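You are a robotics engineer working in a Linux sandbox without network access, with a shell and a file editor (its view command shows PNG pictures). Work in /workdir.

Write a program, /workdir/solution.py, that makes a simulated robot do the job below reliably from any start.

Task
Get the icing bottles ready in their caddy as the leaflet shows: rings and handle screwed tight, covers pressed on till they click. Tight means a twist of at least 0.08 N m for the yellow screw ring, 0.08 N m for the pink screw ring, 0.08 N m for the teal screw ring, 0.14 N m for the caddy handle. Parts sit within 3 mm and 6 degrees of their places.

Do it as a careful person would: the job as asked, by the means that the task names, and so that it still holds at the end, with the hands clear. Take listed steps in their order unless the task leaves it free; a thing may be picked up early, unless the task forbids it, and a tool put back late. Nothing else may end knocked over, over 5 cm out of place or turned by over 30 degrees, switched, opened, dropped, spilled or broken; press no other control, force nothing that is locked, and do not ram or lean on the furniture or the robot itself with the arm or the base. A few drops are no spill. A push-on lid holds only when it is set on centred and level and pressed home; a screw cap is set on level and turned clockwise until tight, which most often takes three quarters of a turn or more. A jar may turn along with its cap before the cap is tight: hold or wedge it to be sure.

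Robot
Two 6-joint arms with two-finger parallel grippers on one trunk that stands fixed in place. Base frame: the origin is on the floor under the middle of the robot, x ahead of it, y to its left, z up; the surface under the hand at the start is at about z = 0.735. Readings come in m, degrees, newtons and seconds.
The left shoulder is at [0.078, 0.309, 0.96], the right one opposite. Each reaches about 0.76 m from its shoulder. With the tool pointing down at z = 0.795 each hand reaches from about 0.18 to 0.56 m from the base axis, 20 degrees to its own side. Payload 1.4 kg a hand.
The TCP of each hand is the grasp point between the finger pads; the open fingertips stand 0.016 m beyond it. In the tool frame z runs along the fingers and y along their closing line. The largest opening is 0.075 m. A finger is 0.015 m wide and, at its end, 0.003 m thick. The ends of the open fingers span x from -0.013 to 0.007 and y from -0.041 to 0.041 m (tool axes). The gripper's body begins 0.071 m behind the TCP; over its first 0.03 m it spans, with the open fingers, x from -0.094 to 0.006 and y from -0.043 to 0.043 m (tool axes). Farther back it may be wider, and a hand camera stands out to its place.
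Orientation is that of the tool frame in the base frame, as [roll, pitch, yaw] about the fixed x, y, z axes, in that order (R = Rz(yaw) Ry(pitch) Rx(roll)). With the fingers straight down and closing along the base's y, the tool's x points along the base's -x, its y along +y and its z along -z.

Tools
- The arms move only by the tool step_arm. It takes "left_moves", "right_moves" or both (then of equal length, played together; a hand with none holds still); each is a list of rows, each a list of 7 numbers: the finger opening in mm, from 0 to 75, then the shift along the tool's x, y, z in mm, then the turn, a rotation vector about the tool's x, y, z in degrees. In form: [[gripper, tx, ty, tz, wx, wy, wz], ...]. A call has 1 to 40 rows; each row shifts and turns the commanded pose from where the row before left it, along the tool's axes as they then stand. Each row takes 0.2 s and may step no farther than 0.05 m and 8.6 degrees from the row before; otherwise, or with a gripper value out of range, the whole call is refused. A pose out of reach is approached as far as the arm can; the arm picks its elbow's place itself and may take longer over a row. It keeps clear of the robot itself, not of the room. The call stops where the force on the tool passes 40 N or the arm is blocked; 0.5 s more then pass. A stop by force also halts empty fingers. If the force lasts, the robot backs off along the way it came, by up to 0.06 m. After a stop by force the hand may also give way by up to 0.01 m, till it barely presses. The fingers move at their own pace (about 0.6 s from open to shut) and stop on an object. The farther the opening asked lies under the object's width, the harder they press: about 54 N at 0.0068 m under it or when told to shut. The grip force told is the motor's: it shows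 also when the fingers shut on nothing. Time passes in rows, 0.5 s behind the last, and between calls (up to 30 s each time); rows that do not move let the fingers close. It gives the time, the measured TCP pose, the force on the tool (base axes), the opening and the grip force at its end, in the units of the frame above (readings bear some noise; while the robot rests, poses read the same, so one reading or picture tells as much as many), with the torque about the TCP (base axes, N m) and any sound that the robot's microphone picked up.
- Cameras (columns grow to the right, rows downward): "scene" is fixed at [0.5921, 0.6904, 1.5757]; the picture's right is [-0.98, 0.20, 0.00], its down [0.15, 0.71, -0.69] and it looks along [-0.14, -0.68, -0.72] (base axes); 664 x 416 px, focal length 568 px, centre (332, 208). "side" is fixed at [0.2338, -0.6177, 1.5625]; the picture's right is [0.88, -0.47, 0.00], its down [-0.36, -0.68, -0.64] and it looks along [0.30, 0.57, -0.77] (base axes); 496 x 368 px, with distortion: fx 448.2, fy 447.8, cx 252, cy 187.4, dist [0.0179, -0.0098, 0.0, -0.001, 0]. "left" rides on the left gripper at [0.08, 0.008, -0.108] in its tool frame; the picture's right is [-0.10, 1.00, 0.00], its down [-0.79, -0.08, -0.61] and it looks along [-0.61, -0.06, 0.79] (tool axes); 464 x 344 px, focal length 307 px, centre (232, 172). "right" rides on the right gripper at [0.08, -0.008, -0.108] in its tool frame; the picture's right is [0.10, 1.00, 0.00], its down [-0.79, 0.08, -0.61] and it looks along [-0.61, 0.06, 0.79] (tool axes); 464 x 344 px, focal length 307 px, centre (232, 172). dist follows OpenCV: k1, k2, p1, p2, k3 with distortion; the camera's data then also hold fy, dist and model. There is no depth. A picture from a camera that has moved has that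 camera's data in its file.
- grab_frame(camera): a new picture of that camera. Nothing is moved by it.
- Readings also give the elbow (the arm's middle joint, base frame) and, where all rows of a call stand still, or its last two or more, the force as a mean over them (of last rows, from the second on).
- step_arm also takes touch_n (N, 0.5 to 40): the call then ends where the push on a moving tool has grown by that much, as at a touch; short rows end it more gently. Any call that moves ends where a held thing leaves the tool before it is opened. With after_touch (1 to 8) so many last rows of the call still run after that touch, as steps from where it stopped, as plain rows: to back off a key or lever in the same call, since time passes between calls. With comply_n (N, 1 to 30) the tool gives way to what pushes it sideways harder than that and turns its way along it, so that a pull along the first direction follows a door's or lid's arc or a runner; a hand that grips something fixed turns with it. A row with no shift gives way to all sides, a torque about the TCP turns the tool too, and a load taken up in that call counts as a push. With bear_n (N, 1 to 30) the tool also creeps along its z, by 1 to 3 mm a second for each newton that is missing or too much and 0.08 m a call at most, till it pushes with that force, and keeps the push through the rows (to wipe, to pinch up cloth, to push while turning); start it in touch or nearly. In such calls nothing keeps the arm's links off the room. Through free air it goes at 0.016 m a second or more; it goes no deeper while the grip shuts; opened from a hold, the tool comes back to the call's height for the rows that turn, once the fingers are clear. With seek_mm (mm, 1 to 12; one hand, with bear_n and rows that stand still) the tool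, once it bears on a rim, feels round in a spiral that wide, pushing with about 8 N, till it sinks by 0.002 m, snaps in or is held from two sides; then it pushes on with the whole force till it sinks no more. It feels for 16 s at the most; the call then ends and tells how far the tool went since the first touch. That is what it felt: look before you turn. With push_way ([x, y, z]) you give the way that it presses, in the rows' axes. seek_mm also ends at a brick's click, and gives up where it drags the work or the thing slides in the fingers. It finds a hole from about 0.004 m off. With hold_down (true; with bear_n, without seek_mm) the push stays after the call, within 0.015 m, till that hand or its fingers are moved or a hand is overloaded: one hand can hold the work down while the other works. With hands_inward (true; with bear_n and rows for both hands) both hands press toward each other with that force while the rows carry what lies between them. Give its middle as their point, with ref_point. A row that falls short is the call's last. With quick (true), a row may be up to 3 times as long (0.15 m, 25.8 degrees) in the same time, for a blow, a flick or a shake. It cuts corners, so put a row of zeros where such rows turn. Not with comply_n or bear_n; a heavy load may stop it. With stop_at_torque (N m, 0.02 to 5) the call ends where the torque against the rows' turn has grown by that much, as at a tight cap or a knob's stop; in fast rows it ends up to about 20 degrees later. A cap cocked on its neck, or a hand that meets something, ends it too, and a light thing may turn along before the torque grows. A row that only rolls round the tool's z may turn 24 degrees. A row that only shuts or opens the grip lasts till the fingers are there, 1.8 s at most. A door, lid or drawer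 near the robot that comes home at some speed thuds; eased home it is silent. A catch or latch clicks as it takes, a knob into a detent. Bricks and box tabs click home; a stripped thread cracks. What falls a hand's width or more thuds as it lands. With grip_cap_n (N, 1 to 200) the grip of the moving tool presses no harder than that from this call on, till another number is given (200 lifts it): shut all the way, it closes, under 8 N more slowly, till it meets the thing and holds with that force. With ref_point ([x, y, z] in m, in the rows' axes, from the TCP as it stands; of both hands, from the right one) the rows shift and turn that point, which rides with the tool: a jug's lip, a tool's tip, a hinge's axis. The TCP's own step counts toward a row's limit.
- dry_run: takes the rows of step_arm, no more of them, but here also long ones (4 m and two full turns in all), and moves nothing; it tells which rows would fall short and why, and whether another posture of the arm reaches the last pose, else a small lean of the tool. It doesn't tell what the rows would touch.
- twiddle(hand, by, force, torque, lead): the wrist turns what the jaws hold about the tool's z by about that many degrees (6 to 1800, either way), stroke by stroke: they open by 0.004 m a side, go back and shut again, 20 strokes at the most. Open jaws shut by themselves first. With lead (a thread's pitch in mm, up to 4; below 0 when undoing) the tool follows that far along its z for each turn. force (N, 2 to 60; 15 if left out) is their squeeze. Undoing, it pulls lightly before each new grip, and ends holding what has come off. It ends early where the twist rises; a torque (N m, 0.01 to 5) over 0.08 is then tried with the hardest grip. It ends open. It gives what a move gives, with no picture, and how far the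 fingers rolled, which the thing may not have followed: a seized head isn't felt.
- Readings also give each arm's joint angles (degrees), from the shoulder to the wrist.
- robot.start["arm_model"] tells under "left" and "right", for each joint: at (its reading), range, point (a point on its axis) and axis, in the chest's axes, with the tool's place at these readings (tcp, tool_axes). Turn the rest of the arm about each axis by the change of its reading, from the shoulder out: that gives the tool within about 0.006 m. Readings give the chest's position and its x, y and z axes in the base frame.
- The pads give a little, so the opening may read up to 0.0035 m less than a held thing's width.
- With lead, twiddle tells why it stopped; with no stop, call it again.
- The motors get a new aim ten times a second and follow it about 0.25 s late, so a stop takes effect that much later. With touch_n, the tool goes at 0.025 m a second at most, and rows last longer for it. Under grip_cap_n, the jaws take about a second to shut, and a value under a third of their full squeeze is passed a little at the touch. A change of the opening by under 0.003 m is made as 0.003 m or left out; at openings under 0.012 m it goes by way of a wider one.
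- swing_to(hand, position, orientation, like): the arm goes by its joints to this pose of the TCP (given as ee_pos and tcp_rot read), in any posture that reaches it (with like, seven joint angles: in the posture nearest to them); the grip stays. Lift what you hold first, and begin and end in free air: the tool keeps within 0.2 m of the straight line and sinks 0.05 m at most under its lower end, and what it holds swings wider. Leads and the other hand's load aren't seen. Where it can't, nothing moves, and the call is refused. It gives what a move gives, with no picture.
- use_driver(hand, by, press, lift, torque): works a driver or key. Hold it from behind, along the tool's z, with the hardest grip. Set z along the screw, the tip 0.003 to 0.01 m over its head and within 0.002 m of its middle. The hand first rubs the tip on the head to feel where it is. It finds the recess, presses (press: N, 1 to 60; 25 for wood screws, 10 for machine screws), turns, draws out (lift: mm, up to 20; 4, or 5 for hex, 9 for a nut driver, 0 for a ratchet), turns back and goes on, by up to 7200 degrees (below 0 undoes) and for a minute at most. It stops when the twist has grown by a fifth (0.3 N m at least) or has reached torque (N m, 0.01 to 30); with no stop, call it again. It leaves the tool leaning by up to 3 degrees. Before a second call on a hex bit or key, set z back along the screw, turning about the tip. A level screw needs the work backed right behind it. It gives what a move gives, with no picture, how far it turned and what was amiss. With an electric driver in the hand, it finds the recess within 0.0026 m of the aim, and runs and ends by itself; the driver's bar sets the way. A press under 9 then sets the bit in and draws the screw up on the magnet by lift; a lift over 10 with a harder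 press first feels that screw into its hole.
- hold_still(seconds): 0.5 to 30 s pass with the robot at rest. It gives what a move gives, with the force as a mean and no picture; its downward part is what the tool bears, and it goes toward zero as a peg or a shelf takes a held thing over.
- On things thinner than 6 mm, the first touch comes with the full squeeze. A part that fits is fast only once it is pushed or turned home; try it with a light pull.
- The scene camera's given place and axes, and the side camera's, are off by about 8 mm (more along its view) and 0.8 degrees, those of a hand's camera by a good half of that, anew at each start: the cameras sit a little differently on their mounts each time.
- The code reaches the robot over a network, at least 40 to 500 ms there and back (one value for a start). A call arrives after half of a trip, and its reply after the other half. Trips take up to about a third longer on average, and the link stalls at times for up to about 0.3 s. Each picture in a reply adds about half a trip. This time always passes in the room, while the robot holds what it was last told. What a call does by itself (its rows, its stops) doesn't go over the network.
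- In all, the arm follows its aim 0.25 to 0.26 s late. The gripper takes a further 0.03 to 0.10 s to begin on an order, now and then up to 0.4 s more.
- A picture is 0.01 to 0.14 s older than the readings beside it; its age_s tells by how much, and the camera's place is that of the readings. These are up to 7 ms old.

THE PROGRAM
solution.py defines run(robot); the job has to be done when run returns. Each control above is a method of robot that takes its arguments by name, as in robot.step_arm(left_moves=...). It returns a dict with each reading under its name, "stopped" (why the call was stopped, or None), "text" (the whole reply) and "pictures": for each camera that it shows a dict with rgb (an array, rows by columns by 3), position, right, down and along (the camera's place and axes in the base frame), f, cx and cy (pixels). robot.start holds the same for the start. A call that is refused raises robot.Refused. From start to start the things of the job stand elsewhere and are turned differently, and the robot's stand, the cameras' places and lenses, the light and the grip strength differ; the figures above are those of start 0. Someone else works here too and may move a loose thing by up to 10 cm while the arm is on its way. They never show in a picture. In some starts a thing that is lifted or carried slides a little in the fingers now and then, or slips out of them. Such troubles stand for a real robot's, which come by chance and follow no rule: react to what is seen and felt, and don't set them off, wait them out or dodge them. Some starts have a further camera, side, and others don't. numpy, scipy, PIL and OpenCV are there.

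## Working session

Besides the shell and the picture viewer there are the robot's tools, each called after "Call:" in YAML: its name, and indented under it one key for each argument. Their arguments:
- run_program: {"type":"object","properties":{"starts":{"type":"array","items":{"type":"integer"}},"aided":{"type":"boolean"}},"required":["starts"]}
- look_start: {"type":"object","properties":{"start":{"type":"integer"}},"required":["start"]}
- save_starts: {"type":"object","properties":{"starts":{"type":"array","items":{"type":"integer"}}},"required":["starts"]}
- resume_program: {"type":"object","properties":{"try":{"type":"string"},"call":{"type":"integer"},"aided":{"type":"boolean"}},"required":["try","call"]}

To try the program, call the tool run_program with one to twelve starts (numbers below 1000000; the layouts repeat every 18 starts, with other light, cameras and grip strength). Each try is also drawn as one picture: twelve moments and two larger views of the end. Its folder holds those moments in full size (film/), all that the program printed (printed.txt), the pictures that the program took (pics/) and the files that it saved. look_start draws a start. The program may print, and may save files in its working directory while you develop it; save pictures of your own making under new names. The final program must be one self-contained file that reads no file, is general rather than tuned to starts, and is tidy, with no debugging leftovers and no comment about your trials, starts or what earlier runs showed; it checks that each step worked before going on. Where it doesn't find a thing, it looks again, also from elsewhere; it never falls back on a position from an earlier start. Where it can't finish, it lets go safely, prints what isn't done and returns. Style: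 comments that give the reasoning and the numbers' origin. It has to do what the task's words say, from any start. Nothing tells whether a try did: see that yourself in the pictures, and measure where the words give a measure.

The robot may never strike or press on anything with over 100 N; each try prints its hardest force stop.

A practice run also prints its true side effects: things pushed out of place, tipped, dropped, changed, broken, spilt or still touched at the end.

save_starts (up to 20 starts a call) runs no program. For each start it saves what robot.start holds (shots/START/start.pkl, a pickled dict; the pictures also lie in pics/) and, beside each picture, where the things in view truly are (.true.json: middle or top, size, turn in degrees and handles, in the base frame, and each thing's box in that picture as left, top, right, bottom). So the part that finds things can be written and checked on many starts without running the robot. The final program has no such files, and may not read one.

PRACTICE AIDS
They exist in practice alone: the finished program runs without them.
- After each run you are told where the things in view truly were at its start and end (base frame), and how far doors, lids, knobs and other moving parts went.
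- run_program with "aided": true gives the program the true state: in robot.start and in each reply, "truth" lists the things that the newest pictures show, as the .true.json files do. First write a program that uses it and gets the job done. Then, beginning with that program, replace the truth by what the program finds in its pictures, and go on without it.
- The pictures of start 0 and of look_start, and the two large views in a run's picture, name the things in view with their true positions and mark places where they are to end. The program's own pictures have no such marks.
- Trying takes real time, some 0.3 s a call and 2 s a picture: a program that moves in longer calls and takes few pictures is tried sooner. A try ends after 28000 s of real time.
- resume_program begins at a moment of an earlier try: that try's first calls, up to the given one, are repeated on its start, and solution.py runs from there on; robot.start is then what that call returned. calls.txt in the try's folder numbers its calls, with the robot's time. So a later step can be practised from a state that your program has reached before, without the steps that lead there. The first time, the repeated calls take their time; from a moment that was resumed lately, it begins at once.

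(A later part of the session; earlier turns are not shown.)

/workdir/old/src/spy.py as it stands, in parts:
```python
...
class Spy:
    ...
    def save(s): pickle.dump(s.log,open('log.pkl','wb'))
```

Call:
run_program:
  starts: [702,703,704,705,706,707,708,709,710,711,712,713]

```text
start 702: the program ran to its end; ended at 2585 s after 1125 calls; force stops 0; side effects: none; picture: runs/024_start702/film.png
truly, at the start (base frame, m): bottle caddy middle [0.49, 0.035, 0.756], turned -90.0 degrees; yellow icing bottle middle [0.538, 0.288, 0.786], turned -37.0 degrees; piping nozzle middle [0.662, -0.21, 0.752], turned 56.0 degrees; pink icing bottle middle [0.642, 0.082, 0.786], turned 37.0 degrees; piping nozzle middle [0.633, 0.207, 0.752], turned 69.0 degrees; teal icing bottle middle [0.454, 0.198, 0.786], turned 18.0 degrees; piping nozzle middle [0.712, -0.298, 0.752], turned 48.0 degrees; nozzle brush middle [0.391, 0.295, 0.796], turned -90.0 degrees; yellow screw ring middle [0.597, -0.165, 0.743], turned -16.0 degrees; nozzle cover middle [0.351, -0.11, 0.746], turned 19.0 degrees; pink screw ring middle [0.394, -0.316, 0.743], turned -30.0 degrees; nozzle cover middle [0.421, -0.244, 0.746], turned 32.0 degrees; teal screw ring middle [0.433, -0.163, 0.743], turned -159.0 degrees; nozzle cover middle [0.485, -0.287, 0.746], turned 154.0 degrees; caddy handle middle [0.307, 0.151, 0.746], turned -128.0 degrees; white guide ring middle [0.385, -0.42, 0.743], turned -90.0 degrees
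truly, at the end (base frame, m): bottle caddy middle [0.49, 0.035, 0.756], turned -90.0 degrees; yellow icing bottle middle [0.465, 0.08, 0.794], turned -2.0 degrees; piping nozzle middle [0.542, 0.034, 0.854], turned 71.0 degrees; pink icing bottle middle [0.542, 0.035, 0.794], turned 88.0 degrees; teal icing bottle middle [0.464, -0.01, 0.794], turned -92.0 degrees; piping nozzle middle [0.465, 0.08, 0.854], turned 75.0 degrees; nozzle brush middle [0.422, 0.036, 0.799], turned 39.0 degrees; yellow screw ring middle [0.465, 0.08, 0.834], turned 139.0 degrees; nozzle cover middle [0.542, 0.034, 0.858], turned 178.0 degrees; pink screw ring middle [0.542, 0.035, 0.834], turned 85.0 degrees; nozzle cover middle [0.464, -0.01, 0.858], turned 149.0 degrees; teal screw ring middle [0.464, -0.01, 0.834], turned -43.0 degrees; nozzle cover middle [0.465, 0.08, 0.858], turned 125.0 degrees; caddy handle middle [0.49, 0.035, 0.847], turned -179.0 degrees; white guide ring middle [0.385, -0.42, 0.743], turned -90.0 degrees; purple wave ring middle [0.45, -0.485, 0.743], turned -90.0 degrees
Done: every part is in its place, screwed tight or clicked on.

start 703: the program ran to its end; ended at 450 s after 193 calls; force stops 0; side effects: none; picture: runs/024_start703/film.png
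truly, at the start (base frame, m): bottle caddy middle [0.44, 0.035, 0.756], turned -90.0 degrees; yellow icing bottle middle [0.593, 0.101, 0.786], turned -18.0 degrees; piping nozzle middle [0.471, -0.196, 0.752], turned -153.0 degrees; pink icing bottle middle [0.424, -0.13, 0.786], turned -127.0 degrees; piping nozzle middle [0.239, -0.212, 0.752], turned -127.0 degrees; teal icing bottle middle [0.574, -0.069, 0.786], turned -88.0 degrees; piping nozzle middle [0.304, -0.107, 0.752], turned -91.0 degrees; nozzle brush middle [0.341, 0.295, 0.796], turned -90.0 degrees; yellow screw ring middle [0.296, 0.056, 0.743], turned 115.0 degrees; nozzle cover middle [0.471, -0.245, 0.746], turned -129.0 degrees; pink screw ring middle [0.35, -0.202, 0.743], turned -102.0 degrees; nozzle cover middle [0.263, -0.062, 0.746], turned 38.0 degrees; teal screw ring middle [0.395, -0.275, 0.743], turned -119.0 degrees; nozzle cover middle [0.54, -0.231, 0.746], turned 147.0 degrees; caddy handle middle [0.412, 0.2, 0.747], turned -8.0 degrees; white guide ring middle [0.335, -0.42, 0.743], turned -90.0 degrees
truly, at the end (base frame, m): bottle caddy middle [0.44, 0.035, 0.756], turned -90.0 degrees; yellow icing bottle middle [0.649, 0.03, 0.757], turned 177.0 degrees; piping nozzle middle [0.471, -0.196, 0.752], turned -153.0 degrees; pink icing bottle middle [0.492, 0.035, 0.794], turned -180.0 degrees; piping nozzle middle [0.239, -0.212, 0.752], turned -127.0 degrees; teal icing bottle middle [0.574, -0.069, 0.786], turned -88.0 degrees; piping nozzle middle [0.304, -0.107, 0.752], turned -91.0 degrees; nozzle brush middle [0.341, 0.295, 0.796], turned -90.0 degrees; yellow screw ring middle [0.296, 0.056, 0.743], turned 115.0 degrees; nozzle cover middle [0.471, -0.245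, 0.746], turned -129.0 degrees; pink screw ring middle [0.35, -0.202, 0.743], turned -102.0 degrees; nozzle cover middle [0.263, -0.062, 0.746], turned 38.0 degrees; teal screw ring middle [0.395, -0.275, 0.743], turned -119.0 degrees; nozzle cover middle [0.54, -0.231, 0.746], turned 147.0 degrees; caddy handle middle [0.412, 0.2, 0.747], turned -8.0 degrees; white guide ring middle [0.335, -0.42, 0.743], turned -90.0 degrees
Not done: yellow bottle, teal bottle, nozzle, nozzle, nozzle, pink ring, yellow ring, teal ring, cover, cover, cover, handle, brush; no way was found to move the yellow bottle.

start 704: the program ran to its end; ended at 2812 s after 1158 calls; force stops 0; side effects: none; picture: runs/024_start704/film.png
truly, at the start (base frame, m): bottle caddy middle [0.54, 0.035, 0.756], turned -90.0 degrees; yellow icing bottle middle [0.469, 0.181, 0.786], turned -53.0 degrees; piping nozzle middle [0.339, 0.022, 0.752], turned 3.0 degrees; pink icing bottle middle [0.357, 0.186, 0.786], turned -158.0 degrees; piping nozzle middle [0.381, -0.01, 0.752], turned -84.0 degrees; teal icing bottle middle [0.62, 0.192, 0.786], turned 104.0 degrees; piping nozzle middle [0.388, 0.05, 0.752], turned 57.0 degrees; nozzle brush middle [0.441, 0.295, 0.796], turned -90.0 degrees; yellow screw ring middle [0.608, -0.296, 0.743], turned 62.0 degrees; nozzle cover middle [0.343, -0.121, 0.746], turned 36.0 degrees; pink screw ring middle [0.379, -0.242, 0.743], turned 173.0 degrees; nozzle cover middle [0.491, -0.232, 0.746], turned -112.0 degrees; teal screw ring middle [0.732, -0.206, 0.743], turned 177.0 degrees; nozzle cover middle [0.725, 0.049, 0.746], turned -112.0 degrees; caddy handle middle [0.625, 0.324, 0.746], turned 41.0 degrees; white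 guide ring middle [0.435, -0.42, 0.743], turned -90.0 degrees
truly, at the end (base frame, m): bottle caddy middle [0.54, 0.036, 0.756], turned -90.0 degrees; yellow icing bottle middle [0.515, 0.081, 0.794], turned -3.0 degrees; piping nozzle middle [0.592, 0.034, 0.854], turned 20.0 degrees; pink icing bottle middle [0.592, 0.035, 0.794], turned -91.0 degrees; piping nozzle middle [0.515, 0.08, 0.854], turned -85.0 degrees; teal icing bottle middle [0.514, -0.009, 0.794], turned 88.0 degrees; piping nozzle middle [0.514, -0.009, 0.854], turned 53.0 degrees; nozzle brush middle [0.473, 0.036, 0.799], turned -131.0 degrees; yellow screw ring middle [0.515, 0.081, 0.834], turned -132.0 degrees; nozzle cover middle [0.515, 0.08, 0.858], turned 107.0 degrees; pink screw ring middle [0.592, 0.035, 0.834], turned -30.0 degrees; nozzle cover middle [0.514, -0.009, 0.858], turned -169.0 degrees; teal screw ring middle [0.514, -0.009, 0.834], turned -39.0 degrees; nozzle cover middle [0.592, 0.034, 0.858], turned 20.0 degrees; caddy handle middle [0.54, 0.036, 0.847], turned 161.0 degrees; white guide ring middle [0.435, -0.42, 0.743], turned -90.0 degrees
Done: every part is in its place, screwed tight or clicked on.

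start 705: the program ran to its end; ended at 2882 s after 1141 calls; force stops 0; side effects: none; picture: runs/024_start705/film.png
truly, at the start (base frame, m): bottle caddy middle [0.427, 0.005, 0.756], turned -85.0 degrees; yellow icing bottle middle [0.338, 0.194, 0.786], turned -12.0 degrees; piping nozzle middle [0.494, 0.18, 0.752], turned 108.0 degrees; pink icing bottle middle [0.271, 0.083, 0.786], turned 63.0 degrees; piping nozzle middle [0.519, -0.311, 0.752], turned 51.0 degrees; teal icing bottle middle [0.419, 0.198, 0.786], turned 119.0 degrees; piping nozzle middle [0.564, 0.107, 0.752], turned -172.0 degrees; nozzle brush middle [0.341, 0.295, 0.796], turned -90.0 degrees; yellow screw ring middle [0.496, -0.147, 0.743], turned 180.0 degrees; nozzle cover middle [0.608, -0.079, 0.746], turned -95.0 degrees; pink screw ring middle [0.307, -0.264, 0.743], turned -118.0 degrees; nozzle cover middle [0.413, -0.181, 0.746], turned 24.0 degrees; teal screw ring middle [0.283, -0.072, 0.743], turned -73.0 degrees; nozzle cover middle [0.361, -0.177, 0.746], turned -4.0 degrees; caddy handle middle [0.604, 0.203, 0.747], turned 119.0 degrees; white guide ring middle [0.335, -0.42, 0.743], turned -90.0 degrees
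truly, at the end (base frame, m): bottle caddy middle [0.427, 0.005, 0.756], turned -85.0 degrees; yellow icing bottle middle [0.397, 0.048, 0.794], turned 3.0 degrees; piping nozzle middle [0.405, -0.041, 0.854], turned 81.0 degrees; pink icing bottle middle [0.479, 0.01, 0.794], turned -177.0 degrees; piping nozzle middle [0.478, 0.01, 0.854], turned -114.0 degrees; teal icing bottle middle [0.405, -0.042, 0.794], turned 3.0 degrees; piping nozzle middle [0.397, 0.048, 0.854], turned 170.0 degrees; nozzle brush middle [0.359, 0.0, 0.799], turned 43.0 degrees; yellow screw ring middle [0.397, 0.048, 0.834], turned -50.0 degrees; nozzle cover middle [0.478, 0.01, 0.858], turned -7.0 degrees; pink screw ring middle [0.479, 0.01, 0.834], turned -57.0 degrees; nozzle cover middle [0.405, -0.041, 0.858], turned 162.0 degrees; teal screw ring middle [0.405, -0.042, 0.834], turned -32.0 degrees; nozzle cover middle [0.397, 0.048, 0.858], turned 113.0 degrees; caddy handle middle [0.427, 0.005, 0.847], turned -127.0 degrees; white guide ring middle [0.335, -0.42, 0.743], turned -90.0 degrees
Done: every part is in its place, screwed tight or clicked on.

start 706: the program ran to its end; ended at 3435 s after 1374 calls; force stops 0; side effects: none; picture: runs/024_start706/film.png
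truly, at the start (base frame, m): bottle caddy middle [0.595, -0.001, 0.756], turned -92.0 degrees; yellow icing bottle middle [0.401, 0.09, 0.786], turned -66.0 degrees; piping nozzle middle [0.603, -0.281, 0.752], turned -31.0 degrees; pink icing bottle middle [0.445, -0.101, 0.786], turned -140.0 degrees; piping nozzle middle [0.425, -0.328, 0.752], turned 168.0 degrees; teal icing bottle middle [0.749, -0.152, 0.786], turned -137.0 degrees; piping nozzle middle [0.412, -0.016, 0.752], turned -32.0 degrees; nozzle brush middle [0.491, 0.245, 0.796], turned -90.0 degrees; yellow screw ring middle [0.629, -0.214, 0.743], turned -88.0 degrees; nozzle cover middle [0.524, -0.364, 0.746], turned 9.0 degrees; pink screw ring middle [0.491, -0.243, 0.743], turned -85.0 degrees; nozzle cover middle [0.668, -0.13, 0.746], turned 179.0 degrees; teal screw ring middle [0.458, -0.385, 0.743], turned -147.0 degrees; nozzle cover middle [0.579, -0.351, 0.746], turned -4.0 degrees; caddy handle middle [0.597, 0.164, 0.747], turned 15.0 degrees; white guide ring middle [0.485, -0.47, 0.743], turned -90.0 degrees
truly, at the end (base frame, m): bottle caddy middle [0.591, -0.003, 0.756], turned -96.0 degrees; yellow icing bottle middle [0.57, 0.044, 0.794], turned -8.0 degrees; piping nozzle middle [0.561, -0.045, 0.854], turned 12.0 degrees; pink icing bottle middle [0.643, -0.009, 0.794], turned -98.0 degrees; piping nozzle middle [0.571, 0.044, 0.854], turned 127.0 degrees; teal icing bottle middle [0.561, -0.045, 0.794], turned -98.0 degrees; nozzle brush middle [0.524, 0.004, 0.799], turned -96.0 degrees; yellow screw ring middle [0.57, 0.044, 0.834], turned 61.0 degrees; nozzle cover middle [0.561, -0.045, 0.858], turned 114.0 degrees; pink screw ring middle [0.643, -0.009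, 0.834], turned 95.0 degrees; nozzle cover middle [0.571, 0.044, 0.858], turned 139.0 degrees; teal screw ring middle [0.561, -0.045, 0.834], turned 2.0 degrees; nozzle cover middle [0.643, -0.009, 0.858], turned 102.0 degrees; caddy handle middle [0.591, -0.003, 0.847], turned 155.0 degrees; white guide ring middle [0.485, -0.47, 0.743], turned -90.0 degrees; purple wave ring middle [0.55, -0.535, 0.743], turned -90.0 degrees
Done: every part is in its place, screwed tight or clicked on.

start 707: the program ran to its end; ended at 2964 s after 1144 calls; force stops 0; side effects: none; picture: runs/024_start707/film.png
truly, at the start (base frame, m): bottle caddy middle [0.522, 0.12, 0.756], turned -84.0 degrees; yellow icing bottle middle [0.654, 0.314, 0.786], turned -9.0 degrees; piping nozzle middle [0.636, -0.086, 0.752], turned 26.0 degrees; pink icing bottle middle [0.336, 0.26, 0.786], turned 33.0 degrees; piping nozzle middle [0.311, 0.13, 0.752], turned 30.0 degrees; teal icing bottle middle [0.514, 0.27, 0.786], turned -67.0 degrees; piping nozzle middle [0.564, -0.203, 0.752], turned -117.0 degrees; nozzle brush middle [0.391, 0.345, 0.796], turned -90.0 degrees; yellow screw ring middle [0.662, -0.144, 0.743], turned -33.0 degrees; nozzle cover middle [0.339, -0.036, 0.746], turned -154.0 degrees; pink screw ring middle [0.317, -0.166, 0.743], turned 16.0 degrees; nozzle cover middle [0.475, -0.219, 0.746], turned -30.0 degrees; teal screw ring middle [0.514, -0.146, 0.743], turned -83.0 degrees; nozzle cover middle [0.491, -0.064, 0.746], turned 122.0 degrees; caddy handle middle [0.661, 0.128, 0.747], turned -92.0 degrees; white guide ring middle [0.385, -0.37, 0.743], turned -90.0 degrees
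truly, at the end (base frame, m): bottle caddy middle [0.522, 0.12, 0.756], turned -85.0 degrees; yellow icing bottle middle [0.492, 0.163, 0.794], turned 4.0 degrees; piping nozzle middle [0.501, 0.073, 0.854], turned 42.0 degrees; pink icing bottle middle [0.574, 0.125, 0.794], turned -177.0 degrees; piping nozzle middle [0.574, 0.125, 0.854], turned 97.0 degrees; teal icing bottle middle [0.501, 0.073, 0.794], turned 3.0 degrees; nozzle brush middle [0.455, 0.114, 0.799], turned 134.0 degrees; yellow screw ring middle [0.492, 0.163, 0.834], turned 139.0 degrees; nozzle cover middle [0.574, 0.125, 0.858], turned 136.0 degrees; pink screw ring middle [0.574, 0.125, 0.834], turned 177.0 degrees; nozzle cover middle [0.492, 0.163, 0.858], turned 115.0 degrees; teal screw ring middle [0.501, 0.073, 0.834], turned 38.0 degrees; nozzle cover middle [0.501, 0.073, 0.858], turned 110.0 degrees; caddy handle middle [0.522, 0.12, 0.847], turned -145.0 degrees; white guide ring middle [0.385, -0.37, 0.743], turned -90.0 degrees; purple wave ring middle [0.45, -0.435, 0.743], turned -90.0 degrees
Done: every part is in its place, screwed tight or clicked on.

start 708: the program ran to its end; ended at 2616 s after 1132 calls; force stops 0; side effects: none; picture: runs/024_start708/film.png
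truly, at the start (base frame, m): bottle caddy middle [0.49, 0.135, 0.756], turned -90.0 degrees; yellow icing bottle middle [0.362, 0.307, 0.786], turned -86.0 degrees; piping nozzle middle [0.36, 0.251, 0.752], turned -171.0 degrees; pink icing bottle middle [0.296, 0.105, 0.786], turned -14.0 degrees; piping nozzle middle [0.628, -0.226, 0.752], turned 75.0 degrees; teal icing bottle middle [0.532, 0.324, 0.786], turned -82.0 degrees; piping nozzle middle [0.558, -0.249, 0.752], turned 122.0 degrees; nozzle brush middle [0.391, 0.395, 0.796], turned -90.0 degrees; yellow screw ring middle [0.355, 0.101, 0.743], turned -179.0 degrees; nozzle cover middle [0.624, 0.093, 0.746], turned 123.0 degrees; pink screw ring middle [0.535, -0.132, 0.743], turned -170.0 degrees; nozzle cover middle [0.477, -0.085, 0.746], turned -174.0 degrees; teal screw ring middle [0.304, -0.114, 0.743], turned -180.0 degrees; nozzle cover middle [0.356, -0.147, 0.746], turned 33.0 degrees; caddy handle middle [0.662, 0.201, 0.747], turned -58.0 degrees; white guide ring middle [0.385, -0.32, 0.743], turned -90.0 degrees
truly, at the end (base frame, m): bottle caddy middle [0.49, 0.135, 0.756], turned -90.0 degrees; yellow icing bottle middle [0.464, 0.18, 0.794], turned 88.0 degrees; piping nozzle middle [0.542, 0.135, 0.854], turned 105.0 degrees; pink icing bottle middle [0.542, 0.135, 0.794], turned 178.0 degrees; piping nozzle middle [0.464, 0.18, 0.854], turned 114.0 degrees; teal icing bottle middle [0.464, 0.09, 0.794], turned -92.0 degrees; piping nozzle middle [0.463, 0.09, 0.854], turned 159.0 degrees; nozzle brush middle [0.422, 0.136, 0.799], turned 43.0 degrees; yellow screw ring middle [0.464, 0.18, 0.834], turned 148.0 degrees; nozzle cover middle [0.463, 0.09, 0.858], turned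 130.0 degrees; pink screw ring middle [0.542, 0.135, 0.834], turned -32.0 degrees; nozzle cover middle [0.542, 0.135, 0.858], turned -178.0 degrees; teal screw ring middle [0.464, 0.09, 0.834], turned -54.0 degrees; nozzle cover middle [0.464, 0.18, 0.858], turned 88.0 degrees; caddy handle middle [0.49, 0.135, 0.847], turned -162.0 degrees; white guide ring middle [0.385, -0.32, 0.743], turned -90.0 degrees
Done: every part is in its place, screwed tight or clicked on.

start 709: the program ran to its end; ended at 2983 s after 1165 calls; force stops 0; side effects: none; picture: runs/024_start709/film.png
truly, at the start (base frame, m): bottle caddy middle [0.44, -0.065, 0.756], turned -90.0 degrees; yellow icing bottle middle [0.566, 0.187, 0.786], turned 122.0 degrees; piping nozzle middle [0.629, -0.317, 0.752], turned 24.0 degrees; pink icing bottle middle [0.249, 0.113, 0.786], turned 38.0 degrees; piping nozzle middle [0.249, -0.358, 0.752], turned 115.0 degrees; teal icing bottle middle [0.448, 0.12, 0.786], turned 10.0 degrees; piping nozzle middle [0.48, -0.207, 0.752], turned -119.0 degrees; nozzle brush middle [0.341, 0.195, 0.796], turned -90.0 degrees; yellow screw ring middle [0.606, -0.041, 0.743], turned 67.0 degrees; nozzle cover middle [0.623, -0.14, 0.746], turned -5.0 degrees; pink screw ring middle [0.283, -0.157, 0.743], turned -71.0 degrees; nozzle cover middle [0.525, -0.271, 0.746], turned 85.0 degrees; teal screw ring middle [0.403, -0.301, 0.743], turned -116.0 degrees; nozzle cover middle [0.289, -0.235, 0.746], turned -154.0 degrees; caddy handle middle [0.35, 0.113, 0.747], turned -47.0 degrees; white guide ring middle [0.335, -0.52, 0.743], turned -90.0 degrees
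truly, at the end (base frame, m): bottle caddy middle [0.44, -0.065, 0.756], turned -90.0 degrees; yellow icing bottle middle [0.414, -0.02, 0.794], turned 88.0 degrees; piping nozzle middle [0.414, -0.02, 0.854], turned 60.0 degrees; pink icing bottle middle [0.492, -0.065, 0.794], turned -2.0 degrees; piping nozzle middle [0.492, -0.066, 0.854], turned -29.0 degrees; teal icing bottle middle [0.414, -0.11, 0.794], turned -2.0 degrees; piping nozzle middle [0.414, -0.11, 0.854], turned -110.0 degrees; nozzle brush middle [0.372, -0.065, 0.799], turned 44.0 degrees; yellow screw ring middle [0.414, -0.02, 0.834], turned -178.0 degrees; nozzle cover middle [0.492, -0.066, 0.858], turned 174.0 degrees; pink screw ring middle [0.492, -0.065, 0.834], turned -34.0 degrees; nozzle cover middle [0.414, -0.02, 0.858], turned 98.0 degrees; teal screw ring middle [0.414, -0.11, 0.834], turned 82.0 degrees; nozzle cover middle [0.414, -0.11, 0.858], turned 162.0 degrees; caddy handle middle [0.44, -0.065, 0.847], turned 64.0 degrees; white guide ring middle [0.335, -0.52, 0.743], turned -90.0 degrees
Done: every part is in its place, screwed tight or clicked on.

start 710: the program ran to its end; ended at 2828 s after 1168 calls; force stops 0; side effects: none; picture: runs/024_start710/film.png
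truly, at the start (base frame, m): bottle caddy middle [0.52, 0.086, 0.756], turned -91.0 degrees; yellow icing bottle middle [0.536, 0.277, 0.786], turned -72.0 degrees; piping nozzle middle [0.412, 0.253, 0.752], turned -171.0 degrees; pink icing bottle middle [0.326, 0.216, 0.786], turned 110.0 degrees; piping nozzle middle [0.387, -0.123, 0.752], turned 176.0 degrees; teal icing bottle middle [0.66, 0.338, 0.786], turned 47.0 degrees; piping nozzle middle [0.319, -0.295, 0.752], turned 8.0 degrees; nozzle brush middle [0.391, 0.345, 0.796], turned -90.0 degrees; yellow screw ring middle [0.604, -0.122, 0.743], turned -177.0 degrees; nozzle cover middle [0.406, -0.194, 0.746], turned -141.0 degrees; pink screw ring middle [0.655, 0.168, 0.743], turned -148.0 degrees; nozzle cover middle [0.426, -0.073, 0.746], turned 173.0 degrees; teal screw ring middle [0.371, -0.069, 0.743], turned -70.0 degrees; nozzle cover middle [0.573, -0.184, 0.746], turned -65.0 degrees; caddy handle middle [0.342, 0.104, 0.747], turned 32.0 degrees; white guide ring middle [0.385, -0.37, 0.743], turned -90.0 degrees
truly, at the end (base frame, m): bottle caddy middle [0.52, 0.086, 0.756], turned -91.0 degrees; yellow icing bottle middle [0.494, 0.132, 0.794], turned -93.0 degrees; piping nozzle middle [0.495, 0.132, 0.854], turned -102.0 degrees; pink icing bottle middle [0.572, 0.085, 0.794], turned 177.0 degrees; piping nozzle middle [0.493, 0.042, 0.854], turned -165.0 degrees; teal icing bottle middle [0.493, 0.042, 0.794], turned 87.0 degrees; piping nozzle middle [0.571, 0.086, 0.854], turned 123.0 degrees; nozzle brush middle [0.452, 0.087, 0.799], turned 128.0 degrees; yellow screw ring middle [0.494, 0.132, 0.834], turned -73.0 degrees; nozzle cover middle [0.571, 0.086, 0.858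], turned 169.0 degrees; pink screw ring middle [0.572, 0.085, 0.834], turned -23.0 degrees; nozzle cover middle [0.495, 0.132, 0.858], turned 121.0 degrees; teal screw ring middle [0.493, 0.042, 0.834], turned 24.0 degrees; nozzle cover middle [0.493, 0.042, 0.858], turned -163.0 degrees; caddy handle middle [0.52, 0.086, 0.847], turned -125.0 degrees; white guide ring middle [0.385, -0.37, 0.743], turned -90.0 degrees
Done: every part is in its place, screwed tight or clicked on.

start 711: the program ran to its end; ended at 2747 s after 1197 calls; force stops 0; side effects: none; picture: runs/024_start711/film.png
truly, at the start (base frame, m): bottle caddy middle [0.49, 0.085, 0.756], turned -90.0 degrees; yellow icing bottle middle [0.57, 0.348, 0.786], turned -50.0 degrees; piping nozzle middle [0.302, 0.098, 0.752], turned 153.0 degrees; pink icing bottle middle [0.467, 0.251, 0.786], turned -145.0 degrees; piping nozzle middle [0.684, -0.067, 0.752], turned 57.0 degrees; teal icing bottle middle [0.679, 0.029, 0.786], turned 4.0 degrees; piping nozzle middle [0.45, -0.197, 0.752], turned -49.0 degrees; nozzle brush middle [0.391, 0.345, 0.796], turned -90.0 degrees; yellow screw ring middle [0.592, -0.253, 0.743], turned 144.0 degrees; nozzle cover middle [0.559, -0.082, 0.746], turned 173.0 degrees; pink screw ring middle [0.352, 0.154, 0.743], turned 22.0 degrees; nozzle cover middle [0.483, -0.057, 0.746], turned -138.0 degrees; teal screw ring middle [0.354, 0.033, 0.743], turned 78.0 degrees; nozzle cover middle [0.335, -0.138, 0.746], turned -15.0 degrees; caddy handle middle [0.675, 0.262, 0.747], turned 82.0 degrees; white guide ring middle [0.385, -0.37, 0.743], turned -90.0 degrees
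truly, at the end (base frame, m): bottle caddy middle [0.49, 0.085, 0.756], turned -90.0 degrees; yellow icing bottle middle [0.464, 0.13, 0.794], turned -92.0 degrees; piping nozzle middle [0.542, 0.085, 0.854], turned -66.0 degrees; pink icing bottle middle [0.542, 0.085, 0.794], turned 178.0 degrees; piping nozzle middle [0.464, 0.041, 0.854], turned 65.0 degrees; teal icing bottle middle [0.464, 0.04, 0.794], turned -2.0 degrees; nozzle brush middle [0.422, 0.086, 0.799], turned 28.0 degrees; yellow screw ring middle [0.464, 0.13, 0.834], turned -50.0 degrees; nozzle cover middle [0.464, 0.131, 0.858], turned 108.0 degrees; pink screw ring middle [0.542, 0.085, 0.834], turned 146.0 degrees; nozzle cover middle [0.464, 0.041, 0.858], turned 130.0 degrees; teal screw ring middle [0.464, 0.04, 0.834], turned 154.0 degrees; nozzle cover middle [0.542, 0.085, 0.858], turned 174.0 degrees; caddy handle middle [0.49, 0.085, 0.847], turned 125.0 degrees; white guide ring middle [0.385, -0.37, 0.743], turned -90.0 degrees; purple wave ring middle [0.45, -0.435, 0.743], turned -90.0 degrees
Done: every part is in its place, screwed tight or clicked on.

start 712: the program ran to its end; ended at 2894 s after 1233 calls; force stops 0; side effects: none; picture: runs/024_start712/film.png
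truly, at the start (base frame, m): bottle caddy middle [0.51, 0.048, 0.756], turned -88.0 degrees; yellow icing bottle middle [0.622, 0.25, 0.786], turned -45.0 degrees; piping nozzle middle [0.554, 0.203, 0.752], turned 67.0 degrees; pink icing bottle middle [0.414, 0.226, 0.786], turned -96.0 degrees; piping nozzle middle [0.436, -0.232, 0.752], turned 71.0 degrees; teal icing bottle middle [0.298, 0.228, 0.786], turned 175.0 degrees; piping nozzle middle [0.495, -0.197, 0.752], turned 117.0 degrees; nozzle brush middle [0.391, 0.295, 0.796], turned -90.0 degrees; yellow screw ring middle [0.588, -0.171, 0.743], turned 158.0 degrees; nozzle cover middle [0.439, -0.154, 0.746], turned -60.0 degrees; pink screw ring middle [0.646, -0.023, 0.743], turned 114.0 degrees; nozzle cover middle [0.535, -0.086, 0.746], turned 4.0 degrees; teal screw ring middle [0.319, 0.144, 0.743], turned 45.0 degrees; nozzle cover middle [0.558, -0.325, 0.746], turned 18.0 degrees; caddy handle middle [0.329, 0.023, 0.747], turned 80.0 degrees; white guide ring middle [0.385, -0.42, 0.743], turned -90.0 degrees
truly, at the end (base frame, m): bottle caddy middle [0.51, 0.048, 0.756], turned -88.0 degrees; yellow icing bottle middle [0.483, 0.092, 0.794], turned -90.0 degrees; piping nozzle middle [0.485, 0.003, 0.854], turned -175.0 degrees; pink icing bottle middle [0.562, 0.05, 0.794], turned 90.0 degrees; piping nozzle middle [0.483, 0.092, 0.854], turned 60.0 degrees; teal icing bottle middle [0.486, 0.002, 0.794], turned -91.0 degrees; piping nozzle middle [0.562, 0.05, 0.854], turned 138.0 degrees; nozzle brush middle [0.442, 0.046, 0.799], turned 43.0 degrees; yellow screw ring middle [0.483, 0.092, 0.834], turned -45.0 degrees; nozzle cover middle [0.485, 0.003, 0.858], turned 63.0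 degrees; pink screw ring middle [0.562, 0.05, 0.834], turned -108.0 degrees; nozzle cover middle [0.483, 0.092, 0.858], turned 102.0 degrees; teal screw ring middle [0.486, 0.002, 0.834], turned -177.0 degrees; nozzle cover middle [0.562, 0.05, 0.858], turned 180.0 degrees; caddy handle middle [0.51, 0.048, 0.847], turned 161.0 degrees; white guide ring middle [0.385, -0.42, 0.743], turned -90.0 degrees
Done: every part is in its place, screwed tight or clicked on.

start 713: the program ran to its end; ended at 2683 s after 1101 calls; force stops 0; side effects: none; picture: runs/024_start713/film.png
truly, at the start (base frame, m): bottle caddy middle [0.483, 0.034, 0.756], turned -92.0 degrees; yellow icing bottle middle [0.631, 0.198, 0.786], turned -123.0 degrees; piping nozzle middle [0.475, -0.341, 0.752], turned 69.0 degrees; pink icing bottle middle [0.324, 0.15, 0.786], turned 23.0 degrees; piping nozzle middle [0.526, -0.104, 0.752], turned -19.0 degrees; teal icing bottle middle [0.309, 0.236, 0.786], turned -5.0 degrees; piping nozzle middle [0.593, -0.184, 0.752], turned -126.0 degrees; nozzle brush middle [0.391, 0.295, 0.796], turned -90.0 degrees; yellow screw ring middle [0.629, 0.088, 0.743], turned -144.0 degrees; nozzle cover middle [0.541, -0.183, 0.746], turned 154.0 degrees; pink screw ring middle [0.445, -0.222, 0.743], turned -106.0 degrees; nozzle cover middle [0.347, -0.112, 0.746], turned -36.0 degrees; teal screw ring middle [0.629, -0.097, 0.743], turned -1.0 degrees; nozzle cover middle [0.356, -0.229, 0.746], turned 26.0 degrees; caddy handle middle [0.504, 0.278, 0.747], turned -105.0 degrees; white guide ring middle [0.385, -0.42, 0.743], turned -90.0 degrees
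truly, at the end (base frame, m): bottle caddy middle [0.483, 0.034, 0.756], turned -92.0 degrees; yellow icing bottle middle [0.458, 0.08, 0.794], turned -94.0 degrees; pink icing bottle middle [0.535, 0.032, 0.794], turned 86.0 degrees; piping nozzle middle [0.535, 0.032, 0.854], turned -15.0 degrees; teal icing bottle middle [0.456, -0.01, 0.794], turned 87.0 degrees; piping nozzle middle [0.458, 0.08, 0.854], turned -69.0 degrees; nozzle brush middle [0.415, 0.037, 0.799], turned 37.0 degrees; yellow screw ring middle [0.458, 0.08, 0.834], turned -10.0 degrees; nozzle cover middle [0.456, -0.01, 0.858], turned 156.0 degrees; pink screw ring middle [0.535, 0.032, 0.834], turned 2.0 degrees; nozzle cover middle [0.458, 0.08, 0.858], turned 66.0 degrees; teal screw ring middle [0.456, -0.01, 0.834], turned 173.0 degrees; nozzle cover middle [0.535, 0.032, 0.858], turned 178.0 degrees; caddy handle middle [0.483, 0.034, 0.847], turned -179.0 degrees; white guide ring middle [0.385, -0.42, 0.743], turned -90.0 degrees; purple wave ring middle [0.45, -0.485, 0.743], turned -90.0 degrees
Done: every part is in its place, screwed tight or clicked on.
```

```bash
cd /workdir; md5sum solution.py; wc -l solution.py; for s in 702 703 704 705 706 707 708 709 710 711 712 713; do d=runs/024_start$s; echo "== $s: calls $(wc -l < $d/calls.txt)"; grep -i -n -E "left the tool|thud|slip|crack" $d/calls.txt | cut -c1-220 | head; cat $d/printed.txt | head -5; done; ls runs/024_start703
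```

```text
473ba25639280c2352ff3efd380b71b4  solution.py
2443 solution.py
== 702: calls 1125
Done: every part is in its place, screwed tight or clicked on.
== 703: calls 193
Not done: yellow bottle, teal bottle, nozzle, nozzle, nozzle, pink ring, yellow ring, teal ring, cover, cover, cover, handle, brush; no way was found to move the yellow bottle.
== 704: calls 1158
Done: every part is in its place, screwed tight or clicked on.
== 705: calls 1141
Done: every part is in its place, screwed tight or clicked on.
== 706: calls 1374
Done: every part is in its place, screwed tight or clicked on.
== 707: calls 1144
Done: every part is in its place, screwed tight or clicked on.
== 708: calls 1132
Done: every part is in its place, screwed tight or clicked on.
== 709: calls 1165
Done: every part is in its place, screwed tight or clicked on.
== 710: calls 1168
Done: every part is in its place, screwed tight or clicked on.
== 711: calls 1197
Done: every part is in its place, screwed tight or clicked on.
== 712: calls 1233
Done: every part is in its place, screwed tight or clicked on.
== 713: calls 1101
Done: every part is in its place, screwed tight or clicked on.
calls.txt
film
film.png
pics
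printed.txt
solution.py
```

```bash
cd /workdir; cut -c1-200 runs/024_start703/calls.txt | tail -90
```

```text
104 206.4 s grab_frame
105 209.0 s step_arm
106 213.9 s step_arm
107 215.9 s step_arm
108 216.4 s grab_frame
109 219.6 s step_arm
110 220.9 s hold_still
111 221.4 s grab_frame
112 225.5 s step_arm
113 226.0 s grab_frame
114 229.9 s step_arm
115 230.3 s grab_frame
116 233.8 s step_arm
117 234.2 s grab_frame
118 239.5 s step_arm
119 240.9 s hold_still
120 241.3 s grab_frame
121 276.8 s step_arm
122 277.2 s grab_frame
123 279.4 s step_arm
124 279.8 s grab_frame
125 282.6 s step_arm
126 283.0 s grab_frame
127 285.5 s step_arm
128 288.4 s step_arm
129 290.5 s step_arm
130 292.9 s step_arm
131 295.4 s step_arm
132 295.8 s grab_frame
133 298.6 s step_arm
134 303.2 s step_arm
135 305.5 s step_arm
136 306.9 s hold_still
137 308.5 s step_arm
138 315.4 s step_arm
139 315.9 s grab_frame
140 320.2 s step_arm
141 321.6 s hold_still
142 322.0 s grab_frame
143 322.5 s grab_frame
144 325.8 s step_arm
145 326.4 s grab_frame
146 330.6 s step_arm
147 331.1 s grab_frame
148 331.8 s grab_frame
149 335.2 s step_arm
150 340.8 s step_arm
151 343.1 s step_arm
152 345.8 s step_arm
153 346.2 s grab_frame
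154 350.4 s step_arm
155 351.8 s hold_still
156 352.2 s grab_frame
157 352.8 s grab_frame
158 355.8 s step_arm
159 359.1 s step_arm
160 360.2 s grab_frame
161 360.9 s grab_frame
162 368.6 s step_arm
163 373.6 s step_arm
164 375.0 s hold_still
165 376.4 s hold_still
166 376.9 s grab_frame
167 379.2 s step_arm
168 379.7 s grab_frame
169 382.7 s step_arm
170 383.1 s grab_frame
171 386.3 s step_arm
172 388.4 s step_arm
173 390.6 s step_arm
174 393.6 s step_arm
175 394.0 s grab_frame
176 398.4 s step_arm
177 399.9 s step_arm
178 401.1 s swing_to
179 404.5 s step_arm
180 406.0 s hold_still
181 406.3 s grab_frame
182 409.8 s step_arm
183 411.3 s hold_still
184 411.7 s grab_frame
185 416.2 s step_arm
186 417.6 s hold_still
187 418.1 s grab_frame
188 422.0 s step_arm
189 423.5 s hold_still
190 423.9 s grab_frame
191 447.2 s step_arm
192 448.4 s swing_to
193 450.0 s step_arm
```

View /workdir/runs/024_start703/film.png

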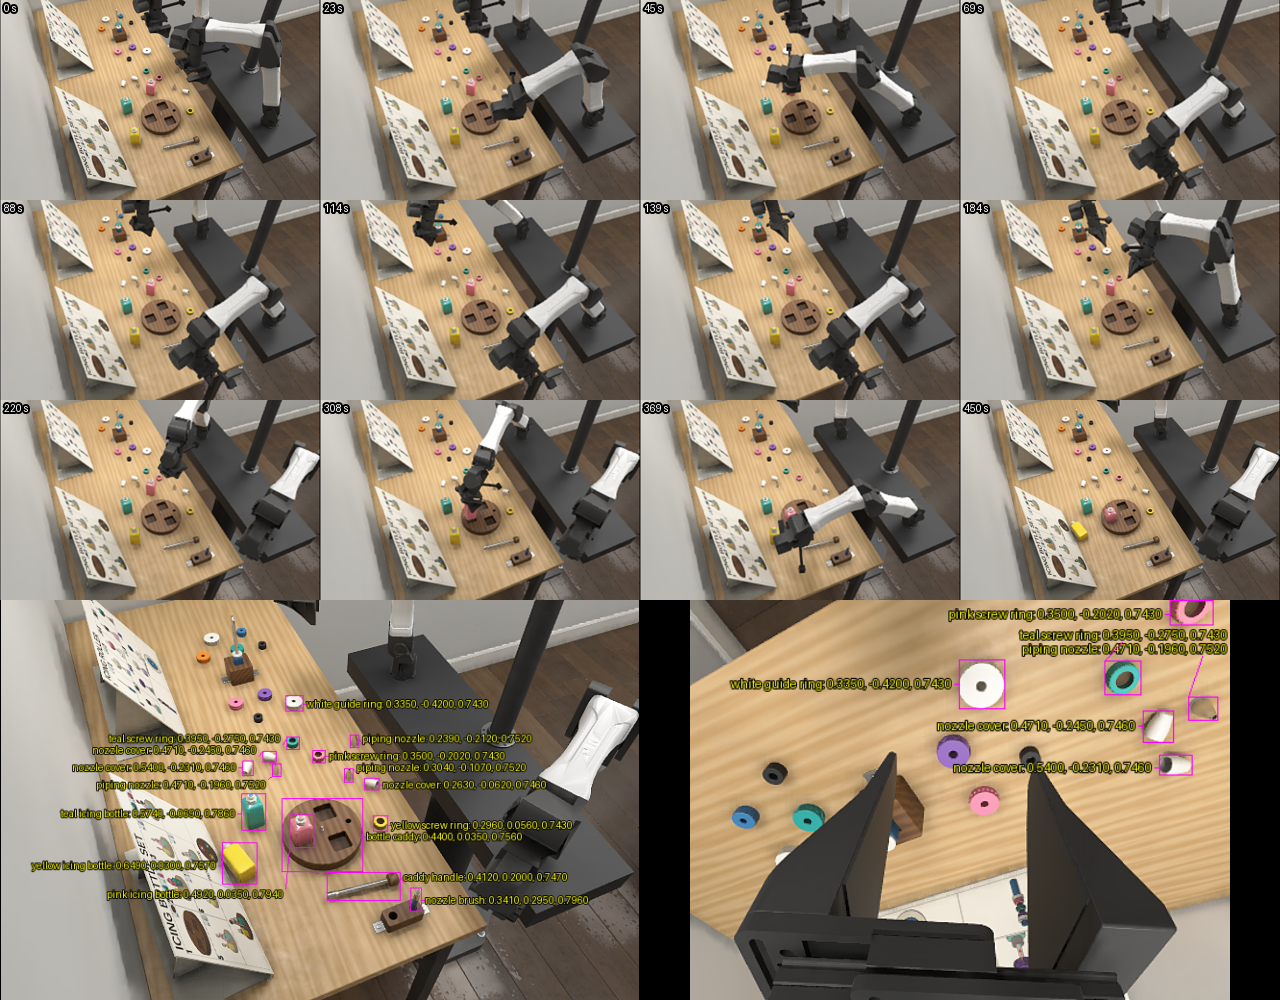

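```bash
cd /workdir; ls runs/024_start703/pics | grep -v json | tr '\n' ' '; ls runs/024_start703/film; ls src; wc -l src/[a-z]_*.py
```

```text
000_left.png 000_right.png 000_scene.png 000_side.png 006_left.png 009_left.png 013_left.png 015_left.png 019_left.png 021_left.png 025_left.png 027_left.png 032_left.png 035_left.png 038_left.png 042_left.png 045_left.png 048_left.png 052_left.png 057_right.png 059_right.png 063_right.png 065_right.png 069_right.png 072_right.png 076_right.png 078_right.png 086_right.png 088_right.png 092_right.png 096_right.png 101_right.png 104_left.png 106_left.png 109_left.png 111_left.png 115_left.png 117_left.png 123_left.png 130_right.png 135_right.png 139_right.png 141_right.png 143_right.png 146_right.png 149_right.png 152_right.png 154_right.png 156_right.png 163_right.png 171_left.png 174_left.png 175_right.png 178_left.png 180_left.png 181_right.png 187_left.png 190_left.png 191_right.png 194_left.png 195_right.png 201_left.png 203_left.png 205_left.png 211_left.png 217_left.png 221_left.png 224_left.png 227_left.png 00_0s.png
01_23s.png
02_45s.png
03_69s.png
04_88s.png
05_114s.png
06_139s.png
07_184s.png
08_220s.png
09_308s.png
10_369s.png
11_450s.png
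a_geo.py
b_vis.py
c_arm.py
d_room.py
e_parts.py
exp3.py
exp4.py
exp5.py
exp6.py
exp7.py
exp8.py
exp9.py
f_find.py
g_survey.py
go.py
h_plan.py
i_work.py
j_job.py
spy.py
   176 src/a_geo.py
   390 src/b_vis.py
   311 src/c_arm.py
   192 src/d_room.py
   129 src/e_parts.py
   104 src/f_find.py
   231 src/g_survey.py
   308 src/h_plan.py
   488 src/i_work.py
   138 src/j_job.py
  2467 total
```

```bash
cd /workdir; python3 - <<'E'
from PIL import Image, ImageDraw
import glob
names="171_left 174_left 178_left 180_left 187_left 190_left 194_left 195_right 201_left 203_left 205_left 211_left 217_left 221_left 224_left 227_left".split()
W,H=464,344
im=Image.new('RGB',(W*4,H*4))
for i,n in enumerate(names):
    a=Image.open(f'runs/024_start703/pics/{n}.png').convert('RGB')
    ImageDraw.Draw(a).text((4,4),n,fill=(255,0,0))
    im.paste(a,((i%4)*W,(i//4)*H))
im.save('tmp/m703.png')
E
cat runs/024_start703/pics/205_left.json | head -40
```

```text
{"position": [0.4797, 0.1491, 0.8638], "right": [0.429, 0.9021, 0.0468], "down": [0.3114, -0.1962, 0.9299], "along": [0.848, -0.3842, -0.3651], "f": 306.9, "cx": 232.0, "cy": 172.0, "age_s": 0.052}
```

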